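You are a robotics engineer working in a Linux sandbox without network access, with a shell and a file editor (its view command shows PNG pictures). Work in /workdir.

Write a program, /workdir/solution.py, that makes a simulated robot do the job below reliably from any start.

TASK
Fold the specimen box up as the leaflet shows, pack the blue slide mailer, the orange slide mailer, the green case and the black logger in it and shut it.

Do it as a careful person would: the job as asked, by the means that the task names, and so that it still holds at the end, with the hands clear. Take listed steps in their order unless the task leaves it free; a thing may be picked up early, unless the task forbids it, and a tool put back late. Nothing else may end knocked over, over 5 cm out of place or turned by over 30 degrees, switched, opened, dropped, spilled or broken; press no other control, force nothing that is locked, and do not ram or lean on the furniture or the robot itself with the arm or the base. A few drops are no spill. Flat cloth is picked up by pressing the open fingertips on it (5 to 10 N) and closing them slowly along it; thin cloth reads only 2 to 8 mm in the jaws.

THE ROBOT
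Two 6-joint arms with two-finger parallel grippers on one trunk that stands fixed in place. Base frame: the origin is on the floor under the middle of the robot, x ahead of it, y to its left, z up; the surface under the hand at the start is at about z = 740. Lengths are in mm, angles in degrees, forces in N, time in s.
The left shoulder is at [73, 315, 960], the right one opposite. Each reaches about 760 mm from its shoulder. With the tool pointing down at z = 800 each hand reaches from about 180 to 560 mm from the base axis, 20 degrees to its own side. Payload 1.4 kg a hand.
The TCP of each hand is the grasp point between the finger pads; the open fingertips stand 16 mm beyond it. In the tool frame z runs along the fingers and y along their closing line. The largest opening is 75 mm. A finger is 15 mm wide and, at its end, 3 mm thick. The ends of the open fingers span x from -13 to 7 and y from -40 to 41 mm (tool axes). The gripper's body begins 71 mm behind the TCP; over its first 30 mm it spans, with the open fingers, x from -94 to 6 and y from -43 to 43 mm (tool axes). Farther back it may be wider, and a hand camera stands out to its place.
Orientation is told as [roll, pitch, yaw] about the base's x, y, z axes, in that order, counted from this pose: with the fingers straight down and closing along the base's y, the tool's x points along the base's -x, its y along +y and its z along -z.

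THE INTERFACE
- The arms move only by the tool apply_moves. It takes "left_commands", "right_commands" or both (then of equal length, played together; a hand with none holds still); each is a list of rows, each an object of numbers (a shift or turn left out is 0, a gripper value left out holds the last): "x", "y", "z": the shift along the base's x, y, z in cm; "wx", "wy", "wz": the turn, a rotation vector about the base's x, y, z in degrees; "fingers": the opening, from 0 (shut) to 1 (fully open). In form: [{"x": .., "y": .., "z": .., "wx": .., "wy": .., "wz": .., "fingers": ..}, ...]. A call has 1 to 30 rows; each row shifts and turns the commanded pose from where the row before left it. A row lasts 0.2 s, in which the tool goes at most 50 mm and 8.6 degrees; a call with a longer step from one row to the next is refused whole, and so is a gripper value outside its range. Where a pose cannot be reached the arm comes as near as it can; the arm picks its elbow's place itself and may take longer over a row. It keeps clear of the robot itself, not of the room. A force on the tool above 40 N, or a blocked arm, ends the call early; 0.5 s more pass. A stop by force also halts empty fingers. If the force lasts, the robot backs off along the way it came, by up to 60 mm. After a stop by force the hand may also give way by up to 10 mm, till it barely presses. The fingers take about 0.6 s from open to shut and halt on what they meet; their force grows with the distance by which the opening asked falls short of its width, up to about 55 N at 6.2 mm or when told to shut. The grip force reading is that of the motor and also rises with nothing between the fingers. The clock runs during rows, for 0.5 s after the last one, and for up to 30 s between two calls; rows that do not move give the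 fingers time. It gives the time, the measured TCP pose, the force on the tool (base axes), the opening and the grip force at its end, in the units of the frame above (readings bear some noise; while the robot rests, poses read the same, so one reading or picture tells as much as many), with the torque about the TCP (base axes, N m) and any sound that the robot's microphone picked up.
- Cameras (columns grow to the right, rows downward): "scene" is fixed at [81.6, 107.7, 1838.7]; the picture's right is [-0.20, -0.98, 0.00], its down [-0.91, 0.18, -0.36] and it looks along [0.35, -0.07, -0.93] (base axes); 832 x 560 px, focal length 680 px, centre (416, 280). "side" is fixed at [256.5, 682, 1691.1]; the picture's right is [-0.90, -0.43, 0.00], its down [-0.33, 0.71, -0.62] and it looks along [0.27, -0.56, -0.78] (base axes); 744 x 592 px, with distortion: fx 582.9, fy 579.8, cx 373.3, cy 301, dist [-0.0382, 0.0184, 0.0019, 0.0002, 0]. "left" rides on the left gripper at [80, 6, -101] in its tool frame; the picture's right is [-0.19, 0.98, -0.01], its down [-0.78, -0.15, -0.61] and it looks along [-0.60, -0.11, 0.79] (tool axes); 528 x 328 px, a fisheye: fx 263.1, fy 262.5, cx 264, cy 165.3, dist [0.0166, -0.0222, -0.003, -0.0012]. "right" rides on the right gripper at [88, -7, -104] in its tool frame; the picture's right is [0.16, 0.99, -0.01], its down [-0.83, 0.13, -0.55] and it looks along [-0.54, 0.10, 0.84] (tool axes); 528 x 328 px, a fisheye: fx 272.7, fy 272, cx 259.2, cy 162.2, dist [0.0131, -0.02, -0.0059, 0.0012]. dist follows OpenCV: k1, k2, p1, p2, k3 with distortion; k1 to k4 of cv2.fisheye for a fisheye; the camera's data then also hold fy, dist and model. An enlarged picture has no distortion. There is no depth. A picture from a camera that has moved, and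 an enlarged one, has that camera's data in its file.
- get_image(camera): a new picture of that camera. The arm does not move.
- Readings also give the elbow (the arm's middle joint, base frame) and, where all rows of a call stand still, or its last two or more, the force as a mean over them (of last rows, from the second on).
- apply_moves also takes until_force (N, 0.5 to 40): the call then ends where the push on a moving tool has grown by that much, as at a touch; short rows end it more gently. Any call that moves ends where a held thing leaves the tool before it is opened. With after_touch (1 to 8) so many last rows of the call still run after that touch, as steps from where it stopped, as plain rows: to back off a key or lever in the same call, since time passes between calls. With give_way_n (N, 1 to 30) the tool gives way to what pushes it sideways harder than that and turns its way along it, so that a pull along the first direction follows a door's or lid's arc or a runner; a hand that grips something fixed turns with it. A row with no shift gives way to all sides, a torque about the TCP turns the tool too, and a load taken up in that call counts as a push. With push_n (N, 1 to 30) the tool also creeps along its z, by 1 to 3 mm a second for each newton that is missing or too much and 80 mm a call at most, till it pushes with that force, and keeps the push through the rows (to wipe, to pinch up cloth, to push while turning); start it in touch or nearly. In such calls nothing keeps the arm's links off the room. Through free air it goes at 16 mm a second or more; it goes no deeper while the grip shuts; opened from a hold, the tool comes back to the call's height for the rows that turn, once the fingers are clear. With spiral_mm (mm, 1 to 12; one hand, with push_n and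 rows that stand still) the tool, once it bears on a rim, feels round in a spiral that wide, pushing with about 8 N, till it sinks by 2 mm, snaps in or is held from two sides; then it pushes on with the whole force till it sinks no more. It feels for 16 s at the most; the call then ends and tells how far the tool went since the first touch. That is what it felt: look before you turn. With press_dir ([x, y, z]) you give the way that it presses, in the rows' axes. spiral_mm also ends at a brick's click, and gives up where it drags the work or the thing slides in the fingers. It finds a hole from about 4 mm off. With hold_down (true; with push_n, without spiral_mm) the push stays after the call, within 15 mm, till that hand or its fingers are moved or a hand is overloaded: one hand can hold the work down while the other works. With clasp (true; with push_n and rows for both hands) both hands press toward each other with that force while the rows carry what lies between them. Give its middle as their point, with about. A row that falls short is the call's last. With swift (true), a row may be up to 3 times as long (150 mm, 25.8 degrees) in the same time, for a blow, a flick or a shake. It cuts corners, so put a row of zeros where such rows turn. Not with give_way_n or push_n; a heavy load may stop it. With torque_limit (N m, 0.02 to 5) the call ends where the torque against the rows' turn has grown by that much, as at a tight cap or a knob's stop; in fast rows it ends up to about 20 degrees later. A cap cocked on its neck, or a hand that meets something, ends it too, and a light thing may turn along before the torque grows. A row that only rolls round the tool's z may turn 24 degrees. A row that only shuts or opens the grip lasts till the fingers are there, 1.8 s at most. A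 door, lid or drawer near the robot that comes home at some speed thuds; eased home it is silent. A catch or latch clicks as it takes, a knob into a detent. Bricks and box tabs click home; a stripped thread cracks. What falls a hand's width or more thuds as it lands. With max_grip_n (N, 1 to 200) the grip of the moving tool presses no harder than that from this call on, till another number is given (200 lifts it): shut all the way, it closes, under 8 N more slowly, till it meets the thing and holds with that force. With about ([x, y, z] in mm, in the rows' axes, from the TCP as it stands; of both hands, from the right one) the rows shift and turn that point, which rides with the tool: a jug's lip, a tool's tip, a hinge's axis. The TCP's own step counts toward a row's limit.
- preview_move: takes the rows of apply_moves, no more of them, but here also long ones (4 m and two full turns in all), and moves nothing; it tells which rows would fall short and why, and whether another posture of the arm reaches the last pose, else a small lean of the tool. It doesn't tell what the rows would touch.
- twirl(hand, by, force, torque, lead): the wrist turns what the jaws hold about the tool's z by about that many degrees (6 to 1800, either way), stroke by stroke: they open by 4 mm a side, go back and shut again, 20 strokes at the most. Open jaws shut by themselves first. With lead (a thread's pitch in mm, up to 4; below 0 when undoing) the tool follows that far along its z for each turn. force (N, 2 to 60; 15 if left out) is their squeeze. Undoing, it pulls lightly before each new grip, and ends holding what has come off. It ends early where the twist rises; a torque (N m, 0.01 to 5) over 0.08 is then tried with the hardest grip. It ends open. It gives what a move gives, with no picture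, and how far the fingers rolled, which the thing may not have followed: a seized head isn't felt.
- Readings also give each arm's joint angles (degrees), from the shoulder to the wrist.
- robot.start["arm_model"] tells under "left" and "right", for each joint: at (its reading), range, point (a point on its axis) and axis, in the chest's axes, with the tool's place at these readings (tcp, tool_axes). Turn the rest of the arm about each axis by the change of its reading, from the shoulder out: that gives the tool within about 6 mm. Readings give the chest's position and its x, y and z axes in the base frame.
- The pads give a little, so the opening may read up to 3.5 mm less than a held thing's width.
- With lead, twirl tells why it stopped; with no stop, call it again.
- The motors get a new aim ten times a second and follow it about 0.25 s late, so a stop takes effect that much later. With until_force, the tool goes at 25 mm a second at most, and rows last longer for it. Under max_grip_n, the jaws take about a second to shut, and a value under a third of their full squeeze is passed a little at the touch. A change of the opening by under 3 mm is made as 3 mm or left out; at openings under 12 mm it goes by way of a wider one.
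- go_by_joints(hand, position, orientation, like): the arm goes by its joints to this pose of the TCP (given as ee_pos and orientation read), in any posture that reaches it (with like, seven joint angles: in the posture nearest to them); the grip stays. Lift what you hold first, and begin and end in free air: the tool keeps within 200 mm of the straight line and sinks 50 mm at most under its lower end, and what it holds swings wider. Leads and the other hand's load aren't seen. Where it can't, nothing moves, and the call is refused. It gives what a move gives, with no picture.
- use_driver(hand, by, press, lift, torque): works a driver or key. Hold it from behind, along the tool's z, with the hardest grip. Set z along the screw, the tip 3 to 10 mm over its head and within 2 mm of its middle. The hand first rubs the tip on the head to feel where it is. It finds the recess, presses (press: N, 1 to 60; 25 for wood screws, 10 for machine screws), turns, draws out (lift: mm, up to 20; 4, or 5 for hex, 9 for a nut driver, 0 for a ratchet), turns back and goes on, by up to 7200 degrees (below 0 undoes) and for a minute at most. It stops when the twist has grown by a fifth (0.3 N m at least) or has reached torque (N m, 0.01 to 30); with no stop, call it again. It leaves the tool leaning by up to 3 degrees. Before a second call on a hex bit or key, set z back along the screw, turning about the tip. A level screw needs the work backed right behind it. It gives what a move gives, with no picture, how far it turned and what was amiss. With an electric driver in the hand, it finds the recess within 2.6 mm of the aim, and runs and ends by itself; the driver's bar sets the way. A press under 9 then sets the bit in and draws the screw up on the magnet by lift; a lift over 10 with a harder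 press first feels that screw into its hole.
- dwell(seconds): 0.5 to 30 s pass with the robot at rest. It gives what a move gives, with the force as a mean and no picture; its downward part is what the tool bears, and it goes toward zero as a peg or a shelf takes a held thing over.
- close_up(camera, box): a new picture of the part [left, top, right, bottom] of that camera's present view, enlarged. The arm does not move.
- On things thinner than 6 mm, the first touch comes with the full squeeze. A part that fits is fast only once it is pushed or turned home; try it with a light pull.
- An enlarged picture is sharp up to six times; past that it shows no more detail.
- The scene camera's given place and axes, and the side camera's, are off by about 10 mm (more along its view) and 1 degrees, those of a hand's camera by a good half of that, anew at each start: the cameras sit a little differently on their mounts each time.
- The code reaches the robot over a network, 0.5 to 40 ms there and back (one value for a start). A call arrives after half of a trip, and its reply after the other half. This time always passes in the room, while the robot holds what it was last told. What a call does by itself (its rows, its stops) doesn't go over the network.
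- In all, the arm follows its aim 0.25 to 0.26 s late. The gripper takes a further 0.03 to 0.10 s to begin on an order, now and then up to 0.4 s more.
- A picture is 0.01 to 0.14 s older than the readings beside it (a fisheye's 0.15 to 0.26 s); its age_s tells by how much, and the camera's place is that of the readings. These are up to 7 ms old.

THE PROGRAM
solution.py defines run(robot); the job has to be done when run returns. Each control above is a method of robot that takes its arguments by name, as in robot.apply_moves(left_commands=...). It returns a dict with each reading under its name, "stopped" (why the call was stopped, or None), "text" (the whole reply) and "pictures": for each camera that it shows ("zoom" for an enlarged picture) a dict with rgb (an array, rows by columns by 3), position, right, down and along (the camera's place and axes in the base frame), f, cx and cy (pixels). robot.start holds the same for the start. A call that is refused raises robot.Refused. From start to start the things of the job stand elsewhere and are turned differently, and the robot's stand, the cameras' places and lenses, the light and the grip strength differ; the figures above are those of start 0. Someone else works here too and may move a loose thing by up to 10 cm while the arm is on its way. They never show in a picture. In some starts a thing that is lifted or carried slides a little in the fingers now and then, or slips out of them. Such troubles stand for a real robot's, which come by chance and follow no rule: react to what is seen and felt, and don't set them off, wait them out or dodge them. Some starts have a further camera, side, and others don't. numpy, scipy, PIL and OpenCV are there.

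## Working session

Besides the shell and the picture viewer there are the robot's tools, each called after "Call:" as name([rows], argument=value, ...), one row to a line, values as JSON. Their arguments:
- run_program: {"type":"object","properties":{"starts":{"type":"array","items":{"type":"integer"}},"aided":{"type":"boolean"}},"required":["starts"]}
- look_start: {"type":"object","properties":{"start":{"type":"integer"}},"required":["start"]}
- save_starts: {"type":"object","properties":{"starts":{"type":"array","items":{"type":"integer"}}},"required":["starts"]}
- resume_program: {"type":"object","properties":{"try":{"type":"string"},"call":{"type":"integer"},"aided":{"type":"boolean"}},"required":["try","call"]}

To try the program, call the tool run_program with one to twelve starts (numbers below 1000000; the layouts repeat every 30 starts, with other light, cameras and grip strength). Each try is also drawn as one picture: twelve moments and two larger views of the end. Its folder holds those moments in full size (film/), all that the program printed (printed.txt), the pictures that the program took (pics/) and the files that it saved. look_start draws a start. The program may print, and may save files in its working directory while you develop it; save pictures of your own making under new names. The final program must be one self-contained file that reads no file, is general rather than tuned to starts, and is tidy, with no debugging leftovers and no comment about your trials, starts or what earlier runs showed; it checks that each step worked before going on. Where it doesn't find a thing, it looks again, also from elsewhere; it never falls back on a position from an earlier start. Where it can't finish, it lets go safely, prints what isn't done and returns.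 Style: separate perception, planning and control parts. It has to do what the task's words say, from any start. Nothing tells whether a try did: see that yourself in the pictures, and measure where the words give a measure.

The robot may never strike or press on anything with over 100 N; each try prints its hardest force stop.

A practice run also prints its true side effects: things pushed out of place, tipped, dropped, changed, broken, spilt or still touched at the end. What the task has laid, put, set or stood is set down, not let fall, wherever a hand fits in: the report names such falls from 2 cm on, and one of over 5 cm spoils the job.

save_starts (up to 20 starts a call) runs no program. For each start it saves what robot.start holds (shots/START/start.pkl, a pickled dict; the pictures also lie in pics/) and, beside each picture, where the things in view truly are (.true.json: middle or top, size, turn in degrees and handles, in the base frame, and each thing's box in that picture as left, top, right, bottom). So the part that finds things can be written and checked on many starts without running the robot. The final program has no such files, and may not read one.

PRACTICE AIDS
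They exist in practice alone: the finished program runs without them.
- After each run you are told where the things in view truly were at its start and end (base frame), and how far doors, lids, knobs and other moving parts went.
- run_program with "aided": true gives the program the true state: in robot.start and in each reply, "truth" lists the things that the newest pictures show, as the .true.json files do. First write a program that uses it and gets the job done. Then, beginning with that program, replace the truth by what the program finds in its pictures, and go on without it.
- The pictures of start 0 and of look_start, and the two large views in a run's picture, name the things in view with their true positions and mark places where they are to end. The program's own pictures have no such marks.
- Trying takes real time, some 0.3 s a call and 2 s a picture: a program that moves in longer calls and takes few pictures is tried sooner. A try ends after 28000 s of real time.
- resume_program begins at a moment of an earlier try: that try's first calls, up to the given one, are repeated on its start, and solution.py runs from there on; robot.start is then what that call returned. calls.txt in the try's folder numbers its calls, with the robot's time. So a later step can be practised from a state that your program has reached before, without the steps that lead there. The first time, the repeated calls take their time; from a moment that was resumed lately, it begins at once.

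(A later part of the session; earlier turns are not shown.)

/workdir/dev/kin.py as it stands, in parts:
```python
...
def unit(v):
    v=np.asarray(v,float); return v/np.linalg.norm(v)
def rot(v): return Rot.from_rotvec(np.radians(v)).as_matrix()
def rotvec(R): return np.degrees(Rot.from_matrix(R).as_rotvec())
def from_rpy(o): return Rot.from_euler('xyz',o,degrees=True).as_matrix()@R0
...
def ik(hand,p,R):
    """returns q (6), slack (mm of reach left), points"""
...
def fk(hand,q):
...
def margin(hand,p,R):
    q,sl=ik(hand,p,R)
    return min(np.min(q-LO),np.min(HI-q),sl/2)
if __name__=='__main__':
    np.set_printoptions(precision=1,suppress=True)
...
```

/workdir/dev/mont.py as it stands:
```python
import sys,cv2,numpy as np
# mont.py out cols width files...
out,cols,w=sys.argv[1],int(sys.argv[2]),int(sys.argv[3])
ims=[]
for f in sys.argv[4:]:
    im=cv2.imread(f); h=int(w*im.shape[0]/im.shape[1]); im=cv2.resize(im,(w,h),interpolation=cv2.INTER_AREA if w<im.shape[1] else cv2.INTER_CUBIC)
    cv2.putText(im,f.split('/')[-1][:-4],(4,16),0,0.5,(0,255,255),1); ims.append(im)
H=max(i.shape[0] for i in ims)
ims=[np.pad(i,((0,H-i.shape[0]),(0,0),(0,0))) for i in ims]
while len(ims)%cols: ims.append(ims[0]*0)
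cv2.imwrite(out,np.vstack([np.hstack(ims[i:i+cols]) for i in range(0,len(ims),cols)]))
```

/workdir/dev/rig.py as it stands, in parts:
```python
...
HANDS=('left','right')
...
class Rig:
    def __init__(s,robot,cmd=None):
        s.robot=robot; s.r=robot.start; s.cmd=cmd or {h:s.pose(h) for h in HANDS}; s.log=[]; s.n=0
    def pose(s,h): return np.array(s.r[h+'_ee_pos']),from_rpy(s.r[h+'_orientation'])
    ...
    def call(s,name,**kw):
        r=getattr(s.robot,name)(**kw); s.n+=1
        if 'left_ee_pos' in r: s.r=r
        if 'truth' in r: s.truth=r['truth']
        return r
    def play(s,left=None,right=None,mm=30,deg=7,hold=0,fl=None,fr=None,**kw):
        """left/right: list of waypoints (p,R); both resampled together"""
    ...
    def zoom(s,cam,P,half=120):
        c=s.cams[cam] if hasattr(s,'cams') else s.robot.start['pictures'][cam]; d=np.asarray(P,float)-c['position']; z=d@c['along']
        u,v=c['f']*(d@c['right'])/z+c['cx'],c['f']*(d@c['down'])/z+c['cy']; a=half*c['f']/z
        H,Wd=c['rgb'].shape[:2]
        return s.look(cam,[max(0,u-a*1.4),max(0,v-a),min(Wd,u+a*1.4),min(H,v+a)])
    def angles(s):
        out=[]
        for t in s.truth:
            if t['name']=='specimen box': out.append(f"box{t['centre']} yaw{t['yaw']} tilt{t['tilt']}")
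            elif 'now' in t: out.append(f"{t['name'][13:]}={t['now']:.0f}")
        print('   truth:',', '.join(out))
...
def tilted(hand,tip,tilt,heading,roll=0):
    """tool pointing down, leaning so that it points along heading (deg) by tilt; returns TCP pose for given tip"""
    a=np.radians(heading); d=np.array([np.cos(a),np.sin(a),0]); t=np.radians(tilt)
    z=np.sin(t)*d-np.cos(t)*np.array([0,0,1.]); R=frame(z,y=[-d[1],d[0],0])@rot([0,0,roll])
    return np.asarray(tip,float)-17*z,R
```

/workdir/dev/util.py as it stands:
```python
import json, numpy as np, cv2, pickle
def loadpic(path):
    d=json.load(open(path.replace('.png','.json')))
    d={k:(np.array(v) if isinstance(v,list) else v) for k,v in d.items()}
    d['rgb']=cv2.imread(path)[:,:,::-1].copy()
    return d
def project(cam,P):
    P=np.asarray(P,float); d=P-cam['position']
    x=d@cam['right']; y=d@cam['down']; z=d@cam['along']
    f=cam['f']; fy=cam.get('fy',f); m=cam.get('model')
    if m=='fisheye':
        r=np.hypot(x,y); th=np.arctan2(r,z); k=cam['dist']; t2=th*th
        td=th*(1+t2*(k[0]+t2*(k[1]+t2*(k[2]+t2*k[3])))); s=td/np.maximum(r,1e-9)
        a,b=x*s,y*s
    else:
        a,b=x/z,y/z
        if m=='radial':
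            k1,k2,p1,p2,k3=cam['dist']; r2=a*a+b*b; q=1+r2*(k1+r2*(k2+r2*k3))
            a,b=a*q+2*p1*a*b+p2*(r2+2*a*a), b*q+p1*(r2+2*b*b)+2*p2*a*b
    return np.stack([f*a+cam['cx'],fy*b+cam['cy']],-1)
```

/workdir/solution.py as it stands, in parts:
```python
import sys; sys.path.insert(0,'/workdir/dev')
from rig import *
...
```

View /workdir/pics/m.png

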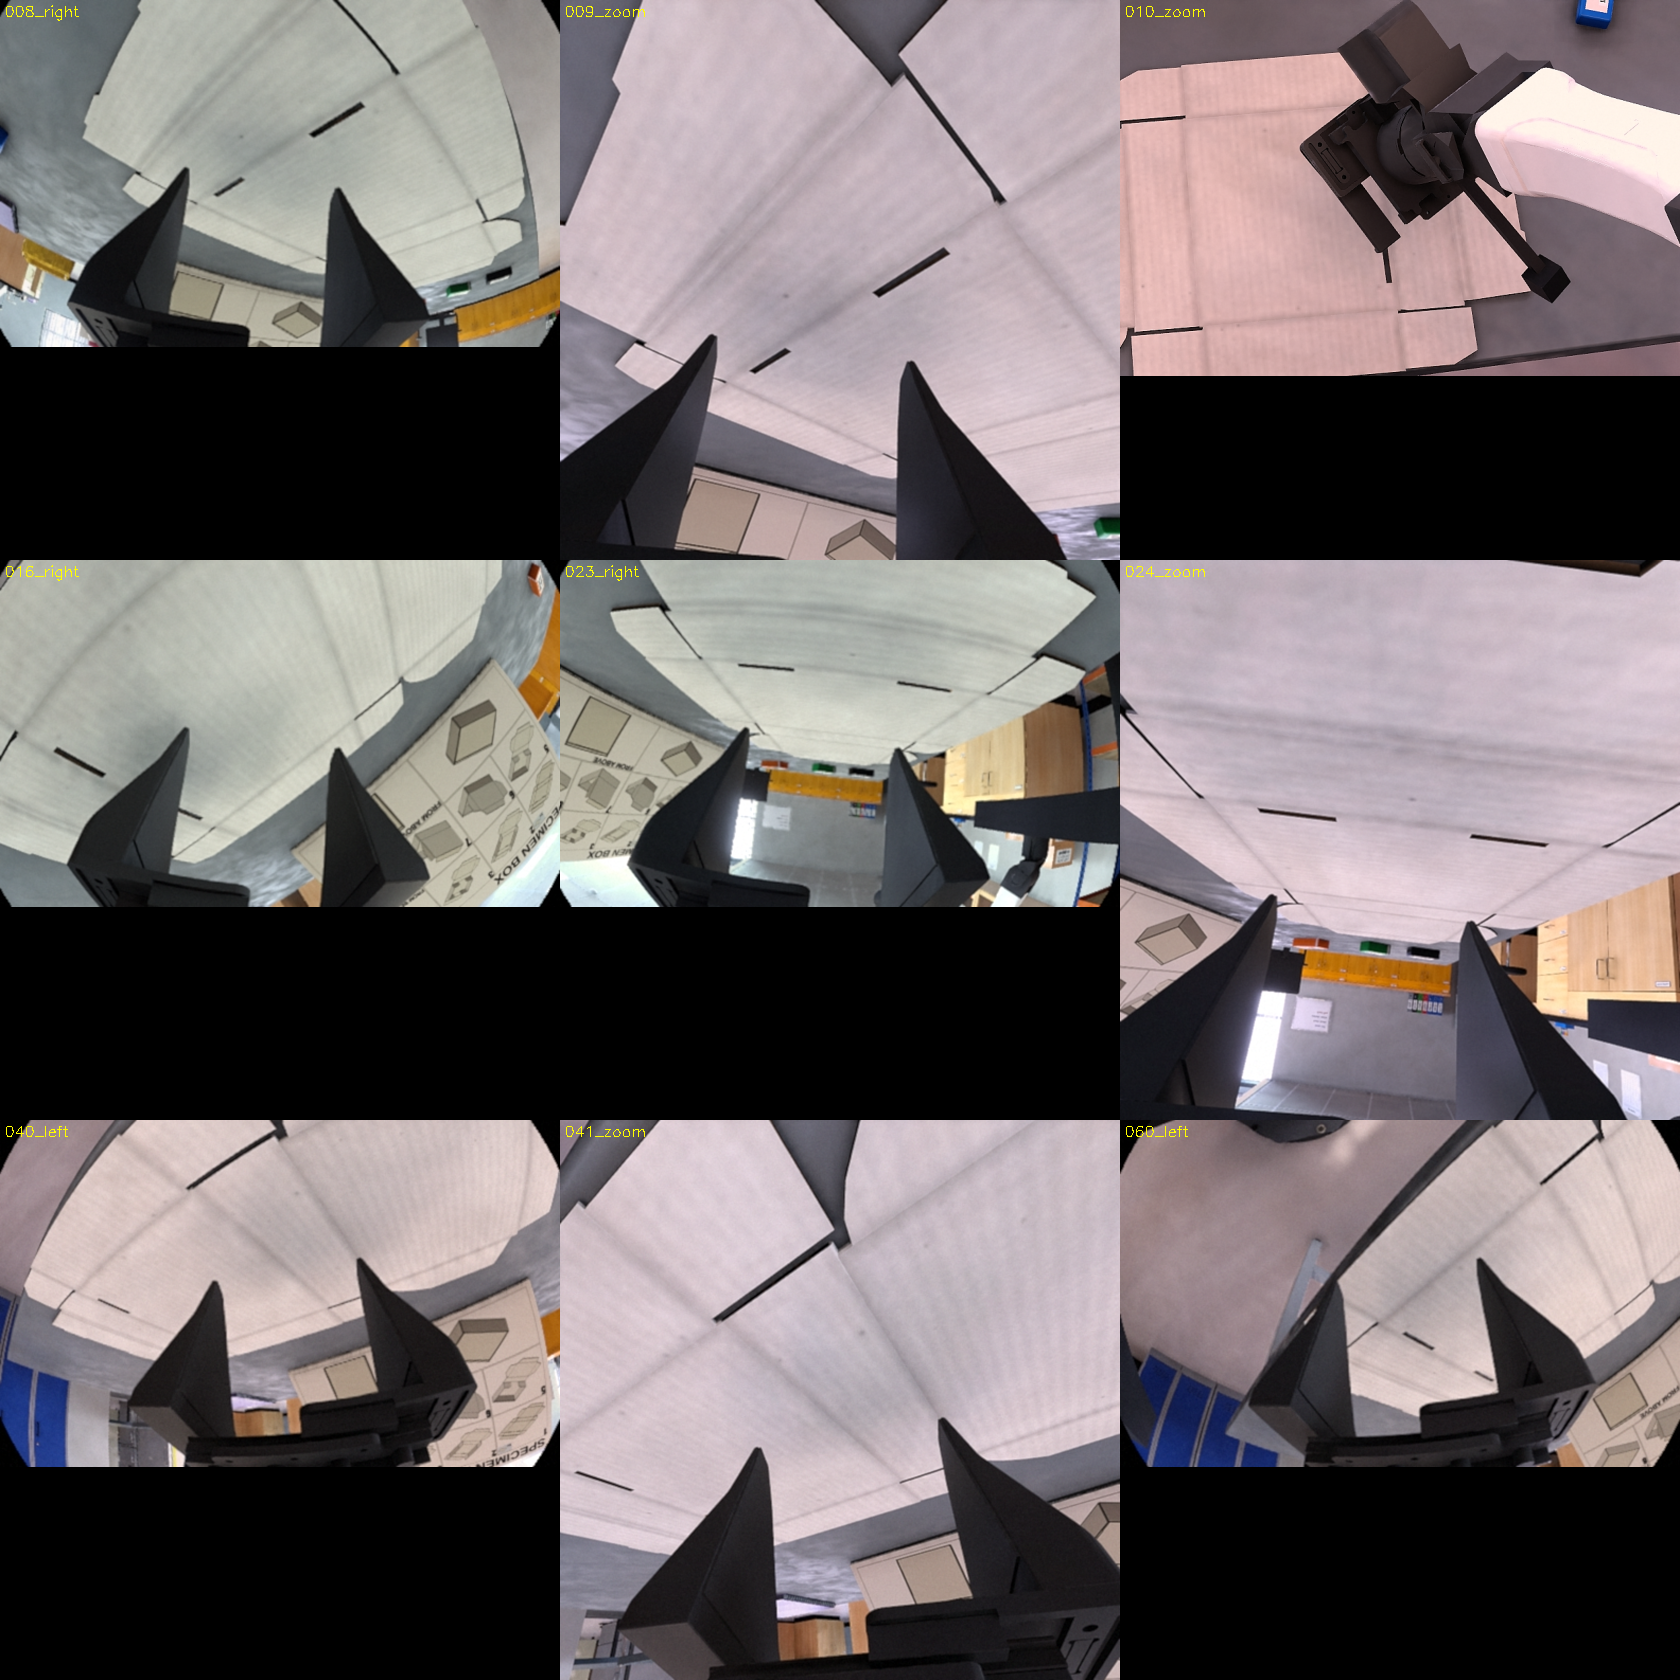

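```bash
cd /workdir; cat > dev/fit0.py <<'EOF'
import sys; sys.path.insert(0,'/workdir/dev')
from util import *
from kin import *
from scipy.ndimage import map_coordinates
from scipy.optimize import least_squares
HALF=np.array([(0,-188.6),(32.7,-188.6),(35,-191.6),(65.7,-191.6),(68,-188.6),(85.5,-188.6),(88.4,-133.4),(92.8,-133.4),(92.8,-87.5),(91.4,-81.5),(91.4,-78.1),(94.9,-78.1),(94.9,-137.2),(130.1,-137.2),(140.2,-117.5),(140.2,-78.1),(142.3,-78.1),(142.3,78.1),(140.2,78.1),(140.2,117.5),(130.1,137.2),(94.9,137.2),(94.9,78.1),(91.4,78.1),(91.4,133.4),(87.2,133.4),(87.2,139),(96.2,141.6),(103.2,146.3),(112,155.4),(121.3,169.7),(129.4,186.2),(129.4,262),(87.2,279.2),(87.2,286),(81,286),(70.2,328),(0,328)],float)
SLOT=np.array([(31.8,-77.2),(31.8,-72.5),(69,-72.5),(69,-77.2)],float)
def edges(half=HALF,slot=SLOT):
    E=[(half[i],half[i+1]) for i in range(len(half)-1)]+[(slot[i],slot[(i+1)%4]) for i in range(4)]
    m=np.array([-1,1.]); return E+[(b*m,a*m) for a,b in E]
def samples(step=4,half=HALF,slot=SLOT):
    P=[];N=[];I=[]
    for k,(a,b) in enumerate(edges(half,slot)):
        L=np.linalg.norm(b-a)
        if L<6: continue
        t=(b-a)/L; n=np.array([t[1],-t[0]])
        for s in np.linspace(2,L-2,max(2,int(L/step))):
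            P.append([*(a+t*s),1.5]); N.append([*n,0]); I.append(k)
    return np.array(P),np.array(N),np.array(I)
def find_edges(cam,gray,Pw,Nw,rng,Tw=None):
    """search along image normal for the bright->dark step; rng in px"""
    px=project(cam,Pw); pn=project(cam,Pw+Nw*0.5)-px
    if Tw is not None:
        t=project(cam,Pw+Tw*0.5)-px; t/=np.linalg.norm(t,axis=1,keepdims=True); n=np.stack([t[:,1],-t[:,0]],1); n*=np.sign((n*pn).sum(1))[:,None]
    else: n=pn/np.linalg.norm(pn,axis=1,keepdims=True)
    s=np.arange(-rng-2,rng+2.01,0.5); Q=px[:,None]+n[:,None]*s[None,:,None]
    H,W=gray.shape
    ok=((Pw-cam['position'])@cam['along']>10)&(px[:,0]>4)&(px[:,0]<W-5)&(px[:,1]>4)&(px[:,1]<H-5)
    v=map_coordinates(gray,[Q[...,1]-0.5*OFF,Q[...,0]-0.5*OFF],order=1,mode='nearest')
    g=v[:,:-2]-v[:,2:]; sc=s[1:-1]
    w=g*np.exp(-0.5*(sc/(rng*0.8))**2)
    k=np.clip(np.argmax(w,1),1,len(sc)-2); i=np.arange(len(k))
    a,b,c=g[i,k-1],g[i,k],g[i,k+1]; d=np.clip(0.5*(a-c)/np.minimum(a-2*b+c,-1e-6),-1,1)
    off=sc[k]+0.5*d
    ok&=b>8
    return px+n*off[:,None],n,ok,off
OFF=1
def fit(cam,R,t,rngs=(25,15,10,6,4,3),model=None):
    P,N,I=model or samples(); gray=cv2.GaussianBlur(cam['rgb'].astype(np.float32).mean(2),(0,0),0.8)
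    T=np.cross(N,[0,0,1.])
    for rng in rngs:
        q,n,ok,off=find_edges(cam,gray,P@R.T+t,N@R.T,rng,T@R.T)
        def res(x): return ((project(cam,P[ok]@(rot(x[:3])@R).T+t+x[3:])-q[ok])*n[ok]).sum(1)
        o=least_squares(res,np.zeros(6),loss='cauchy',f_scale=max(0.4,rng/8)); R=rot(o.x[:3])@R; t=t+o.x[3:]
    r=np.full(len(P),np.nan); r[ok]=o.fun
    return R,t,r,q,n
def draw(cam,R,t):
    im=cam['rgb'][...,::-1].copy(); P,N,I=samples(2); W=P@R.T+t; W=W[(W-cam['position'])@cam['along']>10]
    for p in project(cam,W): cv2.circle(im,(int(p[0]*8-4),int(p[1]*8-4)),6,(0,0,255),-1,cv2.LINE_AA,3)
    return im
if __name__=='__main__':
    np.set_printoptions(precision=1,suppress=True,linewidth=200)
    log=pickle.load(open('runs/005_start0/log.pkl','rb'))
    Rb=rot([0,0,-6.85]); tb=np.array([473,-13,741.2]); k=0
    for e in log:
        cam=e['pic']
        if e['cam'] in('scene','side') and e['n']>2: continue
        R,t,r,q,n=fit(cam,Rb,tb,rngs=(40,25,25,15,10,6,4,3) if e['zoom'] else (20,15,10,10,6,4,3,2))
        s=f"{e['n']} {e['cam']} {e['zoom']} inl {np.sum(np.abs(r)<1)} med {np.nanmedian(np.abs(r)):.2f}"
        if e['cam'] in('left','right'):
            h=e['cam']; p=np.array(e['r'][h+'_ee_pos']); dR=Rb@R.T; ptrue=dR@(p-t)+tb
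            print(s,'tcp err',ptrue-p,'rot',rotvec(dR),'q',np.array(e['r'][h+'_joint angles'])[[0,1,3,4,5,6]])
        else: print(s,t-tb,rotvec(R@Rb.T))
        cv2.imwrite(f'pics/f{k:02d}.png',draw(cam,R,t)); k+=1
EOF
python3 dev/fit0.py;  python3 dev/mont.py pics/m.png 3 600 pics/f00.png pics/f01.png pics/f02.png pics/f03.png pics/f05.png pics/f06.png
```

```text
1 scene True inl 501 med 0.24 [ -6.4  -1.3 -13.9] [ 0.1 -0.1  0.5]
2 side True inl 517 med 0.18 [-15.9  -4.7  -1.7] [ 0.2  0.9 -0.3]
4 right False inl 360 med 0.17 tcp err [ 3.4 -0.9 -1.5] rot [-1.8 -2.  -2. ] q [26.4 52.7 57.9 68.8 90.   6.5]
7 right False inl 363 med 0.22 tcp err [ 3.  -1.4  0.4] rot [-1.1 -1.5 -2.5] q [26.9 37.3 99.2 24.2 89.1 -2.6]
8 right True inl 186 med 0.23 tcp err [ 3.1 -1.8  0.5] rot [-1.  -1.4 -2.4] q [26.9 37.3 99.2 24.2 89.1 -2.6]
11 right False inl 344 med 0.18 tcp err [ 2.8 -1.  -0.2] rot [-0.5 -1.3 -2.5] q [36.2 42.6 91.6 16.1 90.5  1. ]
14 right False inl 252 med 0.17 tcp err [ 1.  -1.5 -1.8] rot [-0.9 -0.8 -2.2] q [ 30.7  40.1 102.1   8.3  88.   75.9]
17 right False inl 288 med 0.15 tcp err [0.4 0.5 0.6] rot [-0.1 -1.4 -2.1] q [ 42.1  40.5 101.6   8.5  93.5 -73.6]
20 right False inl 418 med 0.21 tcp err [ 1.5  1.3 -0.6] rot [-1.2 -0.1 -1.9] q [ 14.5  36.5 104.2  16.7  50.2 -57.4]
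21 right True inl 325 med 0.21 tcp err [ 1.4 -0.1 -0.4] rot [-1.3 -0.1 -2. ] q [ 14.5  36.5 104.2  16.7  50.2 -57.4]
24 right False inl 189 med 0.21 tcp err [ 4.   0.1 -3.5] rot [-1.1 -2.5 -1.8] q [45.7 50.8 73.4 55.5 89.7  0.5]
27 right False inl 233 med 0.20 tcp err [0.8 0.  0.8] rot [-0.2 -1.1 -2.3] q [31.1 51.4 80.4  8.3 90.8  0.7]
31 left False inl 356 med 0.13 tcp err [-3.1  0.3  5.4] rot [-1.2 -3.7  0.5] q [26.7 52.8 58.3 68.6 90.   6.8]
34 left False inl 314 med 0.14 tcp err [-5.1  2.2  9.6] rot [-1.3 -3.5  0.5] q [27.2 37.5 98.9 24.1 89.4 -2.2]
35 left True inl 172 med 0.11 tcp err [-4.8  2.2  9.6] rot [-1.3 -3.4  0.5] q [27.2 37.5 98.9 24.1 89.4 -2.2]
38 left False inl 296 med 0.14 tcp err [-7.6  1.7 10.7] rot [-1.7 -3.1  0.7] q [36.5 42.8 91.7 15.6 90.6  1.2]
41 left False inl 229 med 0.18 tcp err [-4.3 -1.8 16.1] rot [-1.7 -2.8  0.7] q [ 42.1  40.7 101.4   8.5  93.4 -73.4]
44 left False inl 282 med 0.19 tcp err [-12.8  -1.5  11.3] rot [-1.5 -3.4  0.3] q [ 30.6  40.4 102.1   8.2  87.7  76. ]
47 left False inl 369 med 0.23 tcp err [-0.9  5.3  8.9] rot [-0.2 -3.2  0.4] q [ 14.9  36.6 104.6  16.1  50.1 -56.9]
48 left True inl 338 med 0.23 tcp err [-0.9  5.4  9. ] rot [-0.1 -3.2  0.3] q [ 14.9  36.6 104.6  16.1  50.1 -56.9]
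51 left False inl 231 med 0.19 tcp err [-2.6 -2.   4.9] rot [-2.  -3.1  0.6] q [46.  50.4 74.5 54.9 89.9  0.9]
54 left False inl 224 med 0.17 tcp err [-10.2   1.6  12.1] rot [-1.5 -3.   0.4] q [31.3 51.7 79.6  8.7 90.9  0.6]
```

View /workdir/pics/m.png

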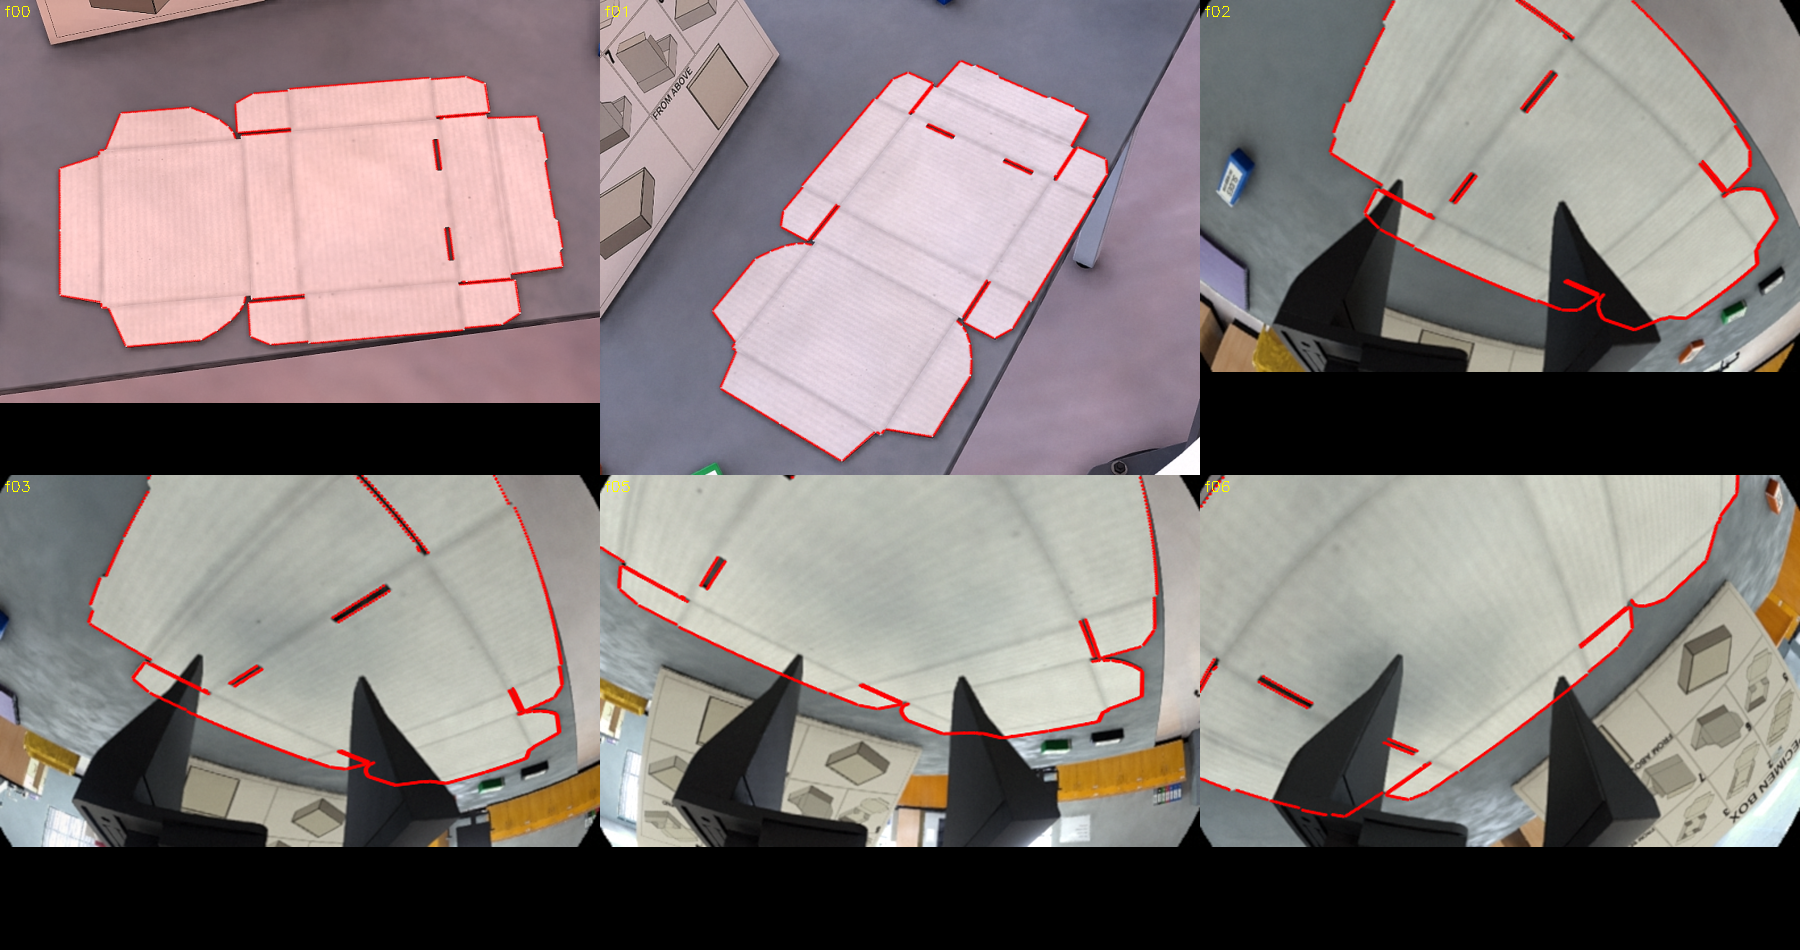

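```bash
cd /workdir; cat > dev/cal0.py <<'EOF'
from fit0 import *
np.set_printoptions(precision=2,suppress=True,linewidth=200)
log=pickle.load(open('runs/005_start0/log.pkl','rb'))
Rb=rot([0,0,-6.85]); tb=np.array([473,-13,741.2])
for h in ('right','left'):
    D=[]
    for e in log:
        if e['cam']!=h or e['zoom']: continue
        cam=e['pic']; R,t,r,_,_=fit(cam,Rb,tb,rngs=(20,15,10,10,6,4,3,2))
        p=np.array(e['r'][h+'_ee_pos']); Rr=from_rpy(e['r'][h+'_orientation']); dR=Rb@R.T
        D.append((ik(h,p,Rr)[0],dR@(p-t)+tb,dR@Rr))
        C=np.stack([cam['right'],cam['down'],cam['along']],1)
    print('mount',Rr.T@(cam['position']-p),(Rr.T@C).T.ravel())
    def torque(q):
        p,R,(S,E,F,W)=fk(h,q); r=unit([*(S-np.array([60,300*SIDE[h],960]))[:2],0])
        G=W+R[:,2]*70; ms=[((S+E)/2,1.4),((E+F)/2,1.0),((F+W)/2,.5),(G,.9)]
        tq=lambda O,k: sum(m*9.81*((c-O)@r)/1000 for c,m in ms[k:])
        lat=np.array([-r[1],r[0],0]); 
        return np.array([0,tq(S,0),tq(E,1),tq(F,2),SIDE[h]*0.9*9.81*0.07*(-np.cross(R[:,2],[0,0,-1])@np.cross(unit(W-F),lat))*-1,0])
    for grav in (0,1):
        def res(x,full=True):
            o=[]
            for q,pt,Rt in D:
                p,R,_=fk(h,q+x[:6]+grav*torque(q)*np.r_[0,x[12:15],0,0]); p=p+R@x[6:9]; R=R@rot(x[9:12])
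                o+=[*(p-pt),*(rotvec(R@Rt.T)*3)]
            return np.r_[o,x[:6]*.1,x[6:9]*.05,x[9:12]*.5,x[12:]*.3]
        o=least_squares(res,np.zeros(15)); print(h,o.x); print(o.fun[:6*len(D)].reshape(-1,6).std(0), np.abs(o.fun[:6*len(D)].reshape(-1,6)).max(0))
EOF
cd dev; sed -i "s#open('runs#open('/workdir/runs#" cal0.py; python3 cal0.py
```

```text
mount [  88.87   -6.93 -104.44] [ 0.16  0.99 -0.01 -0.83  0.13 -0.55 -0.54  0.1   0.84]
right [ 0.59 -0.29  0.81 -1.11  2.07  2.   -1.64 -2.26  0.59  0.43 -0.22  0.1   0.    0.    0.  ]
[0.52 0.48 1.   0.44 0.23 0.74] [1.19 0.79 1.62 1.12 0.52 1.32]
right [ 0.59 -1.21  0.99 -1.15  2.1   2.01 -1.41 -2.2   2.14  0.4  -0.21  0.1   0.06 -0.03  0.51]
[0.43 0.28 0.9  0.27 0.28 0.75] [0.86 0.52 1.44 0.85 0.79 1.31]
mount [  80.      6.29 -100.76] [-0.19  0.98 -0.01 -0.78 -0.15 -0.61 -0.6  -0.11  0.79]
left [ 1.09 -2.57  4.51 -5.41  1.02  1.15  3.73  5.03 -8.   -0.01 -0.03 -0.08  0.    0.    0.  ]
[1.45 1.54 1.24 0.9  0.52 0.55] [3.26 2.54 2.52 1.62 1.39 1.13]
left [ 1.1  -3.03  1.83 -5.32  1.14  1.18  2.89  4.79 -7.58  0.1  -0.09 -0.08  0.03  0.65 -0.47]
[0.92 1.42 1.09 1.04 0.47 0.6 ] [2.35 1.97 1.81 1.87 1.14 1.08]
```

```bash
cd /workdir
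cat >> dev/rig.py <<'EOF'

OFFS={'right':np.array([0.59,-0.29,0.81,-1.11,2.07,2.]),'left':np.array([1.09,-2.57,4.51,-5.41,1.02,1.15])}
class Cal(Rig):
    Rb=rot([0,0,-6.85]); tb=np.array([473,-13,741.2])
    def tocmd(s,h,P):
        q,sl=ik(h,*P)
        if margin(h,*P)<1: print('!!! unreachable',h,q,sl)
        return fk(h,q-OFFS[h])[:2]
    def true(s,h): return fk(h,ik(h,*s.pose(h))[0]+OFFS[h])[:2]
    def B(s,tip,tilt,heading,roll=0,off=(0,0,17)):
        p,R=tilted(None,[0,0,0],tilt,heading,roll)
        return s.Rb@(np.asarray(tip,float)-R@np.array(off,float))+s.tb,s.Rb@R
    def go(s,left=None,right=None,**kw):
        return s.play(left=left and [s.tocmd('left',P) for P in left],right=right and [s.tocmd('right',P) for P in right],**kw)
    def tell(s,tag,hands=HANDS,off=(0,0,17)):
        for h in hands:
            p,R=s.true(h); tip=s.Rb.T@(p+R@np.array(off,float)-s.tb)
            print(f"[{s.n}] {tag} {h[0]} tip{tip} e{s.Rb.T@(s.pose(h)[0]-s.cmd[h][0])} dq{ik(h,*s.pose(h))[0]-ik(h,*s.cmd[h])[0]} F{s.Rb.T@np.array(s.r[h+'_contact_force'])} g{s.r[h+'_grip_width']}",s.r['stopped'] or '')
    def snap(s,P=(0,0,20),half=130,cams=('side',)):
        for c in cams: s.zoom(c,s.Rb@np.array(P,float)+s.tb,half)
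        s.angles()
EOF
cat > solution.py <<'EOF'
import sys; sys.path.insert(0,'/workdir/dev')
from rig import *
def run(robot):
    g=Cal(robot); B=g.B
    g.go(left=[B([20,40,80],30,-50),B([20,40,15],30,-50)],right=[B([-160,-20,80],20,0,90),B([-152,-20,15],20,0,90)],fl=0,fr=0,hold=2); g.tell('above')
    for z in (8,2,-4,-10,-16,-22):
        g.go(left=[B([20,40,z],30,-50)],hold=1); g.tell(f'z{z}',['left'])
    for z in (6,2,-2,-6):
        g.go(right=[B([-150,-20,z],20,0,90)],hold=1); g.tell(f'z{z}',['right'])
    g.snap([-100,0,0])
    g.go(right=[B([-150,-20,-1],20,0,90),B([-135,-20,-1],20,0,90)],mm=5,hold=1); g.tell('press',['right'])
    for a in (10,20,35,50,70,90,110,130):
        r=42; t=np.radians(a)
        g.go(right=[B([-91.5-r*np.cos(t),-20,r*np.sin(t)],20,0,90)],mm=5,hold=1); g.tell(f'a{a}',['right'])
        g.snap([-100,0,0])
    g.go(right=[B([-91.5,-20,90],20,0,90)]); g.snap([-100,0,0])
    g.call('dwell',seconds=10); g.snap([-100,0,0])
EOF
```

```text
(no output)
```

Call:
run_program(starts=[0], aided=true)

```text
start 0: the program ran to its end; ended at 38 s after 33 calls; force stops 0; side effects: none; picture: runs/006_start0/film.png
truly, at the start (base frame, mm): specimen box middle [473.0, -13.0, 741.0], turned -7.0 degrees; blue slide mailer middle [622.0, -324.0, 748.0], turned -24.0 degrees; specimen box inside top [473.0, -11.0, 743.0], turned -7.0 degrees; orange slide mailer middle [668.0, 454.0, 748.0], turned -146.0 degrees; green case middle [535.0, 404.0, 749.0], turned 144.0 degrees; black logger middle [449.0, 414.0, 748.0], turned -19.0 degrees; specimen box inner wall middle [453.0, -176.0, 741.0], turned to -0.0 degrees (shut 90.0, open 0.0); specimen box wall top middle [456.0, -148.0, 741.0], turned to -0.0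 degrees (shut 90.0, open 0.0); specimen box left front ear middle [344.0, -105.0, 741.0], turned to -0.0 degrees (shut 90.0, open 0.0); specimen box front wall middle [460.0, -119.0, 741.0], turned to -0.0 degrees (shut 90.0, open 0.0); specimen box right front ear middle [576.0, -133.0, 741.0], turned to -0.0 degrees (shut 90.0, open 0.0)
truly, at the end (base frame, mm): specimen box middle [473.0, -13.0, 741.0], turned -7.0 degrees; blue slide mailer middle [622.0, -324.0, 748.0], turned -24.0 degrees; specimen box inside top [473.0, -11.0, 743.0], turned -7.0 degrees; orange slide mailer middle [668.0, 454.0, 748.0], turned -146.0 degrees; green case middle [535.0, 404.0, 749.0], turned 144.0 degrees; black logger middle [449.0, 414.0, 748.0], turned -19.0 degrees; specimen box back wall middle [485.0, 94.0, 741.0], turned to -0.0 degrees (shut 90.0, open 0.0); specimen box lid middle [498.0, 195.0, 741.0], turned to 0.0 degrees (shut 90.0, open 0.0); specimen box left back ear middle [369.0, 107.0, 741.0], turned to 0.0 degrees (shut 90.0, open 0.0); specimen box left lid wing middle [392.0, 211.0, 741.0], turned to 0.0 degrees (shut 90.0, open 0.0); specimen box right back ear middle [601.0, 80.0, 741.0], turned to 0.0 degrees (shut 90.0, open 0.0); specimen box left side middle [356.0, 1.0, 741.0], turned to 0.0 degrees (shut 90.0, open 0.0); specimen box right lid wing middle [604.0, 186.0, 741.0], turned to 0.0 degrees (shut 90.0, open 0.0); specimen box left front ear middle [344.0, -105.0, 741.0], turned to -0.0 degrees (shut 90.0, open 0.0); specimen box lid flap middle [509.0, 292.0, 741.0], turned to 0.0 degrees (shut 90.0, open 0.0); specimen box right side middle [589.0, -26.0, 741.0], turned to 0.0 degrees (shut 90.0, open 0.0)
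truly, parts that move: specimen box inner wall turns from 90 (shut) to 0 (open) degrees: -0 at the start, -0 to -0 on the way, -0 at the end; specimen box wall top turns from 90 (shut) to 0 (open) degrees: -0 at the start, -0 to -0 on the way, -0 at the end; specimen box left front ear turns from 90 (shut) to 0 (open) degrees: -0 at the start, -0 to -0 on the way, -0 at the end; specimen box front wall turns from 90 (shut) to 0 (open) degrees: -0 at the start, -0 to -0 on the way, -0 at the end; specimen box right front ear turns from 90 (shut) to 0 (open) degrees: -0 at the start, -0 to -0 on the way, -0 at the end; specimen box back wall turns from 90 (shut) to 0 (open) degrees: -0 at the start, -0 to -0 on the way, -0 at the end; specimen box lid turns from 90 (shut) to 0 (open) degrees: 0 at the start, 0 to 0 on the way, 0 at the end; specimen box left back ear turns from 90 (shut) to 0 (open) degrees: 0 at the start, 0 to 0 on the way, 0 at the end
g=0, front wall=-0, wall top=-0
!!! unreachable right [ 47.4  26.7 121.9  19.4 106.1 142.5] 212.9892475397404
[20] a50 r tip[-118.7  -88.7  114.2] e[  0.2 -69.1  84.3] dq[-11.4 -19.8   2.6  15.4  -5.5 -27.7] F[-0.   1.   0.2] g0.0 
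   truth: box[473.0, -13.0, 741.0] yaw-7.0 tilt0, back wall=-0, lid=0, left back ear=0, left front ear=-0, left lid wing=0, left side=0, right back ear=0, right lid wing=0, front wall=-0, wall top=-0
!!! unreachable right [ 45.7  26.7 119.6  21.2 105.7 140.8] 204.76495306716697
[22] a70 r tip[-106.   -88.6  121.9] e[  0.2 -69.   84.7] dq[-11.3 -18.9   1.9  15.2  -5.5 -27.5] F[-0.2 -0.8 -0.1] g0.0 
   truth: box[473.0, -13.0, 741.0] yaw-7.0 tilt0, back wall=-0, lid=0, left back ear=0, left lid wing=0, left front ear=-0, left side=0, right back ear=0, right lid wing=0, front wall=-0, wall top=-0
!!! unreachable right [ 43.8  27.8 117.2  22.1 105.3 138.9] 196.15810276260243
[24] a90 r tip[-92.3 -88.6 125.6] e[ -0.4 -69.   85.7] dq[-11.1 -18.1   1.3  15.3  -5.4 -27.2] F[-0.7 -0.6  0.1] g0.0 
   truth: box[473.0, -13.0, 741.0] yaw-7.0 tilt0, back wall=-0, lid=0, left back ear=0, left lid wing=0, left front ear=-0, right back ear=0, left side=0, front wall=-0, right lid wing=0, wall top=-0
!!! unreachable right [ 42.   29.6 114.9  22.  104.9 137.1] 188.19294107948247
[26] a110 r tip[-78.4 -89.9 122.6] e[ -0.8 -70.3  85.3] dq[-11.1 -17.4   1.2  15.3  -5.5 -27.2] F[ 0.5 -0.8 -0.2] g0.0 
   truth: box[473.0, -13.0, 741.0] yaw-7.0 tilt0, back wall=-0, lid=0, left back ear=0, left lid wing=0, left front ear=-0, front wall=-0, right back ear=0, left side=0, wall top=-0, right lid wing=0
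!!! unreachable right [ 40.5  32.  113.   21.1 104.6 135.6] 181.74283637608409
[28] a130 r tip[-66.8 -90.1 115.3] e[ -1.7 -70.4  85.3] dq[-10.7 -17.1   1.2  15.5  -5.3 -26.7] F[-1.1  0.2 -0.1] g0.0 
   truth: box[473.0, -13.0, 741.0] yaw-7.0 tilt0, back wall=-0, lid=0, left back ear=0, left lid wing=0, left front ear=-0, front wall=-0, wall top=-0, left side=0, right back ear=0, inner wall=-0
!!! unreachable right [ 43.8  21.5 113.3  32.2 105.3 138.9] 182.7099777596249
   truth: box[473.0, -13.0, 741.0] yaw-7.0 tilt0, back wall=-0, lid=0, left back ear=0, left lid wing=0, right back ear=0, left side=0, right lid wing=0, left front ear=-0, lid flap=0, right side=0
   truth: box[473.0, -13.0, 741.0] yaw-7.0 tilt0, back wall=-0, lid=0, left back ear=0, left lid wing=0, right back ear=0, left side=0, right lid wing=0, left front ear=-0, lid flap=0, right side=0
```

```bash
cd /workdir; grep ' l tip' runs/006_start0/printed.txt; sed -i "s/if margin(h,\*P)<1: print('!!! unreachable',h,q,sl)/if margin(h,*P)<1: raise RuntimeError(f'unreachable {h} {q} {sl}')/" dev/rig.py
sed -i "s/s.robot=robot; s.r=robot.start;/import sys; sys.stdout=open('out.txt','w',buffering=1); s.robot=robot; s.r=robot.start;/" dev/rig.py
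python3 - <<'EOF'
s=open('/workdir/dev/rig.py').read()
s=s.replace("""elif 'now' in t: out""","""elif 'now' in t and abs(t['now'])>0.6: out""")
open('/workdir/dev/rig.py','w').write(s)
EOF
sed -i 's/20,0,90)/20,0,-90)/g' solution.py; sed -i 's/for z in (8,2,-4,-10,-16,-22)/for z in (-10,)/' solution.py
```

```text
[1] above l tip[-25.5 121.4  94.3] e[-45.4  78.6  84.4] dq[ -7.  -19.5  12.2  11.5   1.2   0.6] F[-2.   0.9  0.5] g0.0 
[2] z8 l tip[-22.5 120.1  90.6] e[-42.4  77.3  87.5] dq[ -7.  -19.8  12.3  11.1   1.1   0.5] F[ 1.4 -0.5  0.1] g0.0 
[3] z2 l tip[-22.3 119.2  84.5] e[-42.1  76.4  87.4] dq[ -6.9 -19.9  12.6  10.8   1.1   0.7] F[ 1.8  0.  -0.2] g0.0 
[4] z-4 l tip[-23.2 118.8  78.6] e[-42.8  76.   87.5] dq[ -6.8 -20.2  13.2  10.6   1.1   0.7] F[0.5 0.6 0.2] g0.0 
[5] z-10 l tip[-24.3 119.2  71.5] e[-43.8  76.3  86.4] dq[ -6.8 -20.4  14.   10.1   1.1   0.7] F[ 0.9 -0.4  1.2] g0.0 
[6] z-16 l tip[-23.5 118.8  65.7] e[-42.9  75.9  86.6] dq[ -6.8 -20.5  14.3   9.7   1.2   0.8] F[0.1 0.  0. ] g0.0 
[7] z-22 l tip[-24.5 119.4  58.9] e[-43.7  76.4  85.7] dq[ -6.8 -20.7  15.    9.4   1.1   0.7] F[ 0.6 -0.7 -1.1] g0.0 
```

Call:
run_program(starts=[0], aided=true)

```text
start 0: the program ran to its end; ended at 33 s after 28 calls; force stops 0; side effects: referral is still touched; picture: runs/007_start0/film.png
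truly, at the start (base frame, mm): specimen box middle [473.0, -13.0, 741.0], turned -7.0 degrees; blue slide mailer middle [622.0, -324.0, 748.0], turned -24.0 degrees; specimen box inside top [473.0, -11.0, 743.0], turned -7.0 degrees; orange slide mailer middle [668.0, 454.0, 748.0], turned -146.0 degrees; green case middle [535.0, 404.0, 749.0], turned 144.0 degrees; black logger middle [449.0, 414.0, 748.0], turned -19.0 degrees; specimen box inner wall middle [453.0, -176.0, 741.0], turned to -0.0 degrees (shut 90.0, open 0.0); specimen box wall top middle [456.0, -148.0, 741.0], turned to -0.0 degrees (shut 90.0, open 0.0); specimen box left front ear middle [344.0, -105.0, 741.0], turned to -0.0 degrees (shut 90.0, open 0.0); specimen box front wall middle [460.0, -119.0, 741.0], turned to -0.0 degrees (shut 90.0, open 0.0); specimen box right front ear middle [576.0, -133.0, 741.0], turned to -0.0 degrees (shut 90.0, open 0.0)
truly, at the end (base frame, mm): specimen box middle [476.0, -14.0, 741.0], turned -7.0 degrees; blue slide mailer middle [622.0, -324.0, 748.0], turned -24.0 degrees; specimen box inside top [476.0, -12.0, 743.0], turned -7.0 degrees; orange slide mailer middle [668.0, 454.0, 748.0], turned -146.0 degrees; green case middle [535.0, 404.0, 749.0], turned 144.0 degrees; black logger middle [449.0, 414.0, 748.0], turned -19.0 degrees; specimen box back wall middle [488.0, 93.0, 741.0], turned to -0.0 degrees (shut 90.0, open 0.0); specimen box left side middle [359.0, 0.0, 741.0], turned to 0.1 degrees (shut 90.0, open 0.0); specimen box right side middle [592.0, -27.0, 741.0], turned to 0.0 degrees (shut 90.0, open 0.0); specimen box right back ear middle [604.0, 79.0, 741.0], turned to 0.0 degrees (shut 90.0, open 0.0); specimen box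 left front ear middle [347.0, -107.0, 741.0], turned to 0.0 degrees (shut 90.0, open 0.0); specimen box left back ear middle [371.0, 106.0, 741.0], turned to 0.0 degrees (shut 90.0, open 0.0); specimen box front wall middle [463.0, -120.0, 741.0], turned to -0.0 degrees (shut 90.0, open 0.0); specimen box lid middle [499.0, 194.0, 741.0], turned to 0.0 degrees (shut 90.0, open 0.0); specimen box wall top middle [460.0, -149.0, 741.0], turned to 0.0 degrees (shut 90.0, open 0.0); specimen box right front ear middle [580.0, -134.0, 741.0], turned to 0.0 degrees (shut 90.0, open 0.0)
truly, parts that move: specimen box inner wall turns from 90 (shut) to 0 (open) degrees: -0 at the start, -0 to -0 on the way, -0 at the end; specimen box wall top turns from 90 (shut) to 0 (open) degrees: -0 at the start, -0 to -0 on the way, 0 at the end; specimen box left front ear turns from 90 (shut) to 0 (open) degrees: -0 at the start, -0 to -0 on the way, 0 at the end; specimen box front wall turns from 90 (shut) to 0 (open) degrees: -0 at the start, -0 to -0 on the way, -0 at the end; specimen box right front ear turns from 90 (shut) to 0 (open) degrees: -0 at the start, -0 to -0 on the way, 0 at the end; specimen box left side turns from 90 (shut) to 0 (open) degrees: 0 at the start, 0 to 0.1 on the way, 0.1 at the end; specimen box back wall turns from 90 (shut) to 0 (open) degrees: -0 at the start, -0 to -0 on the way, -0 at the end; specimen box right side turns from 90 (shut) to 0 (open) degrees: 0 at the start, 0 to 0 on the way, 0 at the end
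```

```bash
cd /workdir; cat $(ls -d runs/* | tail -1)/out.txt
```

```text
[1] above l tip[19.2 40.8 18. ] e[-0.8  0.7  3. ] dq[-0.  -0.6  0.4  0.1  0.1  0.3] F[-0.5  0.6  1. ] g0.0 
[1] above r tip[-152.   -19.1   16.7] e[-0.   0.8  1.7] dq[-0.  -0.3  0.  -0.  -0.1  0.3] F[-0.3 -0.1 -0.1] g0.0 
[2] z-10 l tip[25.1 38.3  4.1] e[ 4.9 -1.5 13.9] dq[-0.  -1.7  0.1  0.2  0.1  0.3] F[-0.6  0.1  2.4] g0.0 
[3] z6 r tip[-150.8  -18.7    7.6] e[-0.8  1.3  1.6] dq[ 0.1 -0.2 -0.1  0.2 -0.1  0.4] F[-0.2  0.3 -0.4] g0.0 
[4] z2 r tip[-151.   -18.8    4.7] e[-1.   1.1  2.8] dq[ 0.1 -0.4 -0.1  0.3 -0.1  0.4] F[ 0.5 -0.5 -0.3] g0.0 
[5] z-2 r tip[-151.4  -18.7   -0.2] e[-1.4  1.3  1.8] dq[ 0.2 -0.3  0.   0.1 -0.1  0.4] F[-0.2 -0.4  0.2] g0.0 
[6] z-6 r tip[-151.5  -19.1   -4.9] e[-1.5  0.8  1.1] dq[ 0.2 -0.2  0.1  0.1 -0.   0.4] F[-0.5 -0.6  1.4] g0.0 
   truth: box[474.0, -13.0, 741.0] yaw-7.0 tilt0
[8] press r tip[-145.4  -19.    -2.1] e[-10.1   0.9  -0.9] dq[ 0.9 -0.3  0.5  0.5 -1.   1. ] F[-2.8  0.5  1.6] g0.0 
[9] a10 r tip[-139.6  -19.4    1.5] e[-6.4  0.6 -5.5] dq[ 0.3  0.7 -0.1  0.2 -1.2  0.8] F[0.1 0.2 0. ] g0.0 
   truth: box[476.0, -14.0, 741.0] yaw-7.0 tilt0
[11] a20 r tip[-136.7  -20.     9.2] e[-5.5 -0.  -5. ] dq[ 0.3  0.5  0.3 -0.2 -0.9  0.7] F[0.6 1.6 0.8] g0.0 
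   truth: box[476.0, -14.0, 741.0] yaw-7.0 tilt0
[13] a35 r tip[-131.   -20.3   17.9] e[-4.9 -0.3 -6. ] dq[ 0.2  0.6  0.3 -0.2 -0.8  0.5] F[-0.6  0.3 -0.4] g0.0 
   truth: box[476.0, -14.0, 741.0] yaw-7.0 tilt0
[15] a50 r tip[-122.8  -19.8   26.8] e[-4.1  0.2 -5.2] dq[ 0.2  0.6  0.1 -0.1 -0.6  0.6] F[ 0.1 -0.6 -0.5] g0.0 
   truth: box[476.0, -14.0, 741.0] yaw-7.0 tilt0
[17] a70 r tip[-110.   -18.8   36. ] e[-4.   1.2 -3.4] dq[ 0.4  0.4  0.1 -0.1 -0.4  0.7] F[-0.9  0.4 -0.4] g0.0 
   truth: box[476.0, -14.0, 741.0] yaw-7.0 tilt0
[19] a90 r tip[-101.5  -18.1   40.5] e[-10.    1.9  -1.4] dq[ 1.1 -0.5  1.1 -0.3 -0.1  1.5] F[-0.   0.1  0.5] g0.0 
   truth: box[476.0, -14.0, 741.0] yaw-7.0 tilt0
[21] a110 r tip[-101.5  -18.1   40.5] e[-24.4   1.9   1.1] dq[ 2.8 -2.1  3.4 -0.5  0.2  3.1] F[0.1 0.1 0.4] g0.0 
   truth: box[476.0, -14.0, 741.0] yaw-7.0 tilt0
[23] a130 r tip[-101.   -17.4   41.1] e[-36.6   2.6   9.1] dq[ 4.2 -4.2  5.1  0.2  0.5  4.5] F[ 1.   0.4 -1. ] g0.0 
   truth: box[476.0, -14.0, 741.0] yaw-7.0 tilt0
   truth: box[476.0, -14.0, 741.0] yaw-7.0 tilt0
   truth: box[476.0, -14.0, 741.0] yaw-7.0 tilt0
```

```bash
cd /workdir; ls runs/007_start0/pics/*.png | tr '\n' ' ' | sed 's#runs/007_start0/pics/##g'; dev/m 007 3 600 $(ls runs/007_start0/pics/*zoom.png | sed 's#.*/0*##; s/_.*//' | sed -n '1p;2p;7p')
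```

```text
000_left.png 000_right.png 000_scene.png 000_side.png 008_zoom.png 012_zoom.png 014_zoom.png 016_zoom.png 019_zoom.png 021_zoom.png 023_zoom.png 025_zoom.png 027_zoom.png 030_zoom.png 033_zoom.png 
```

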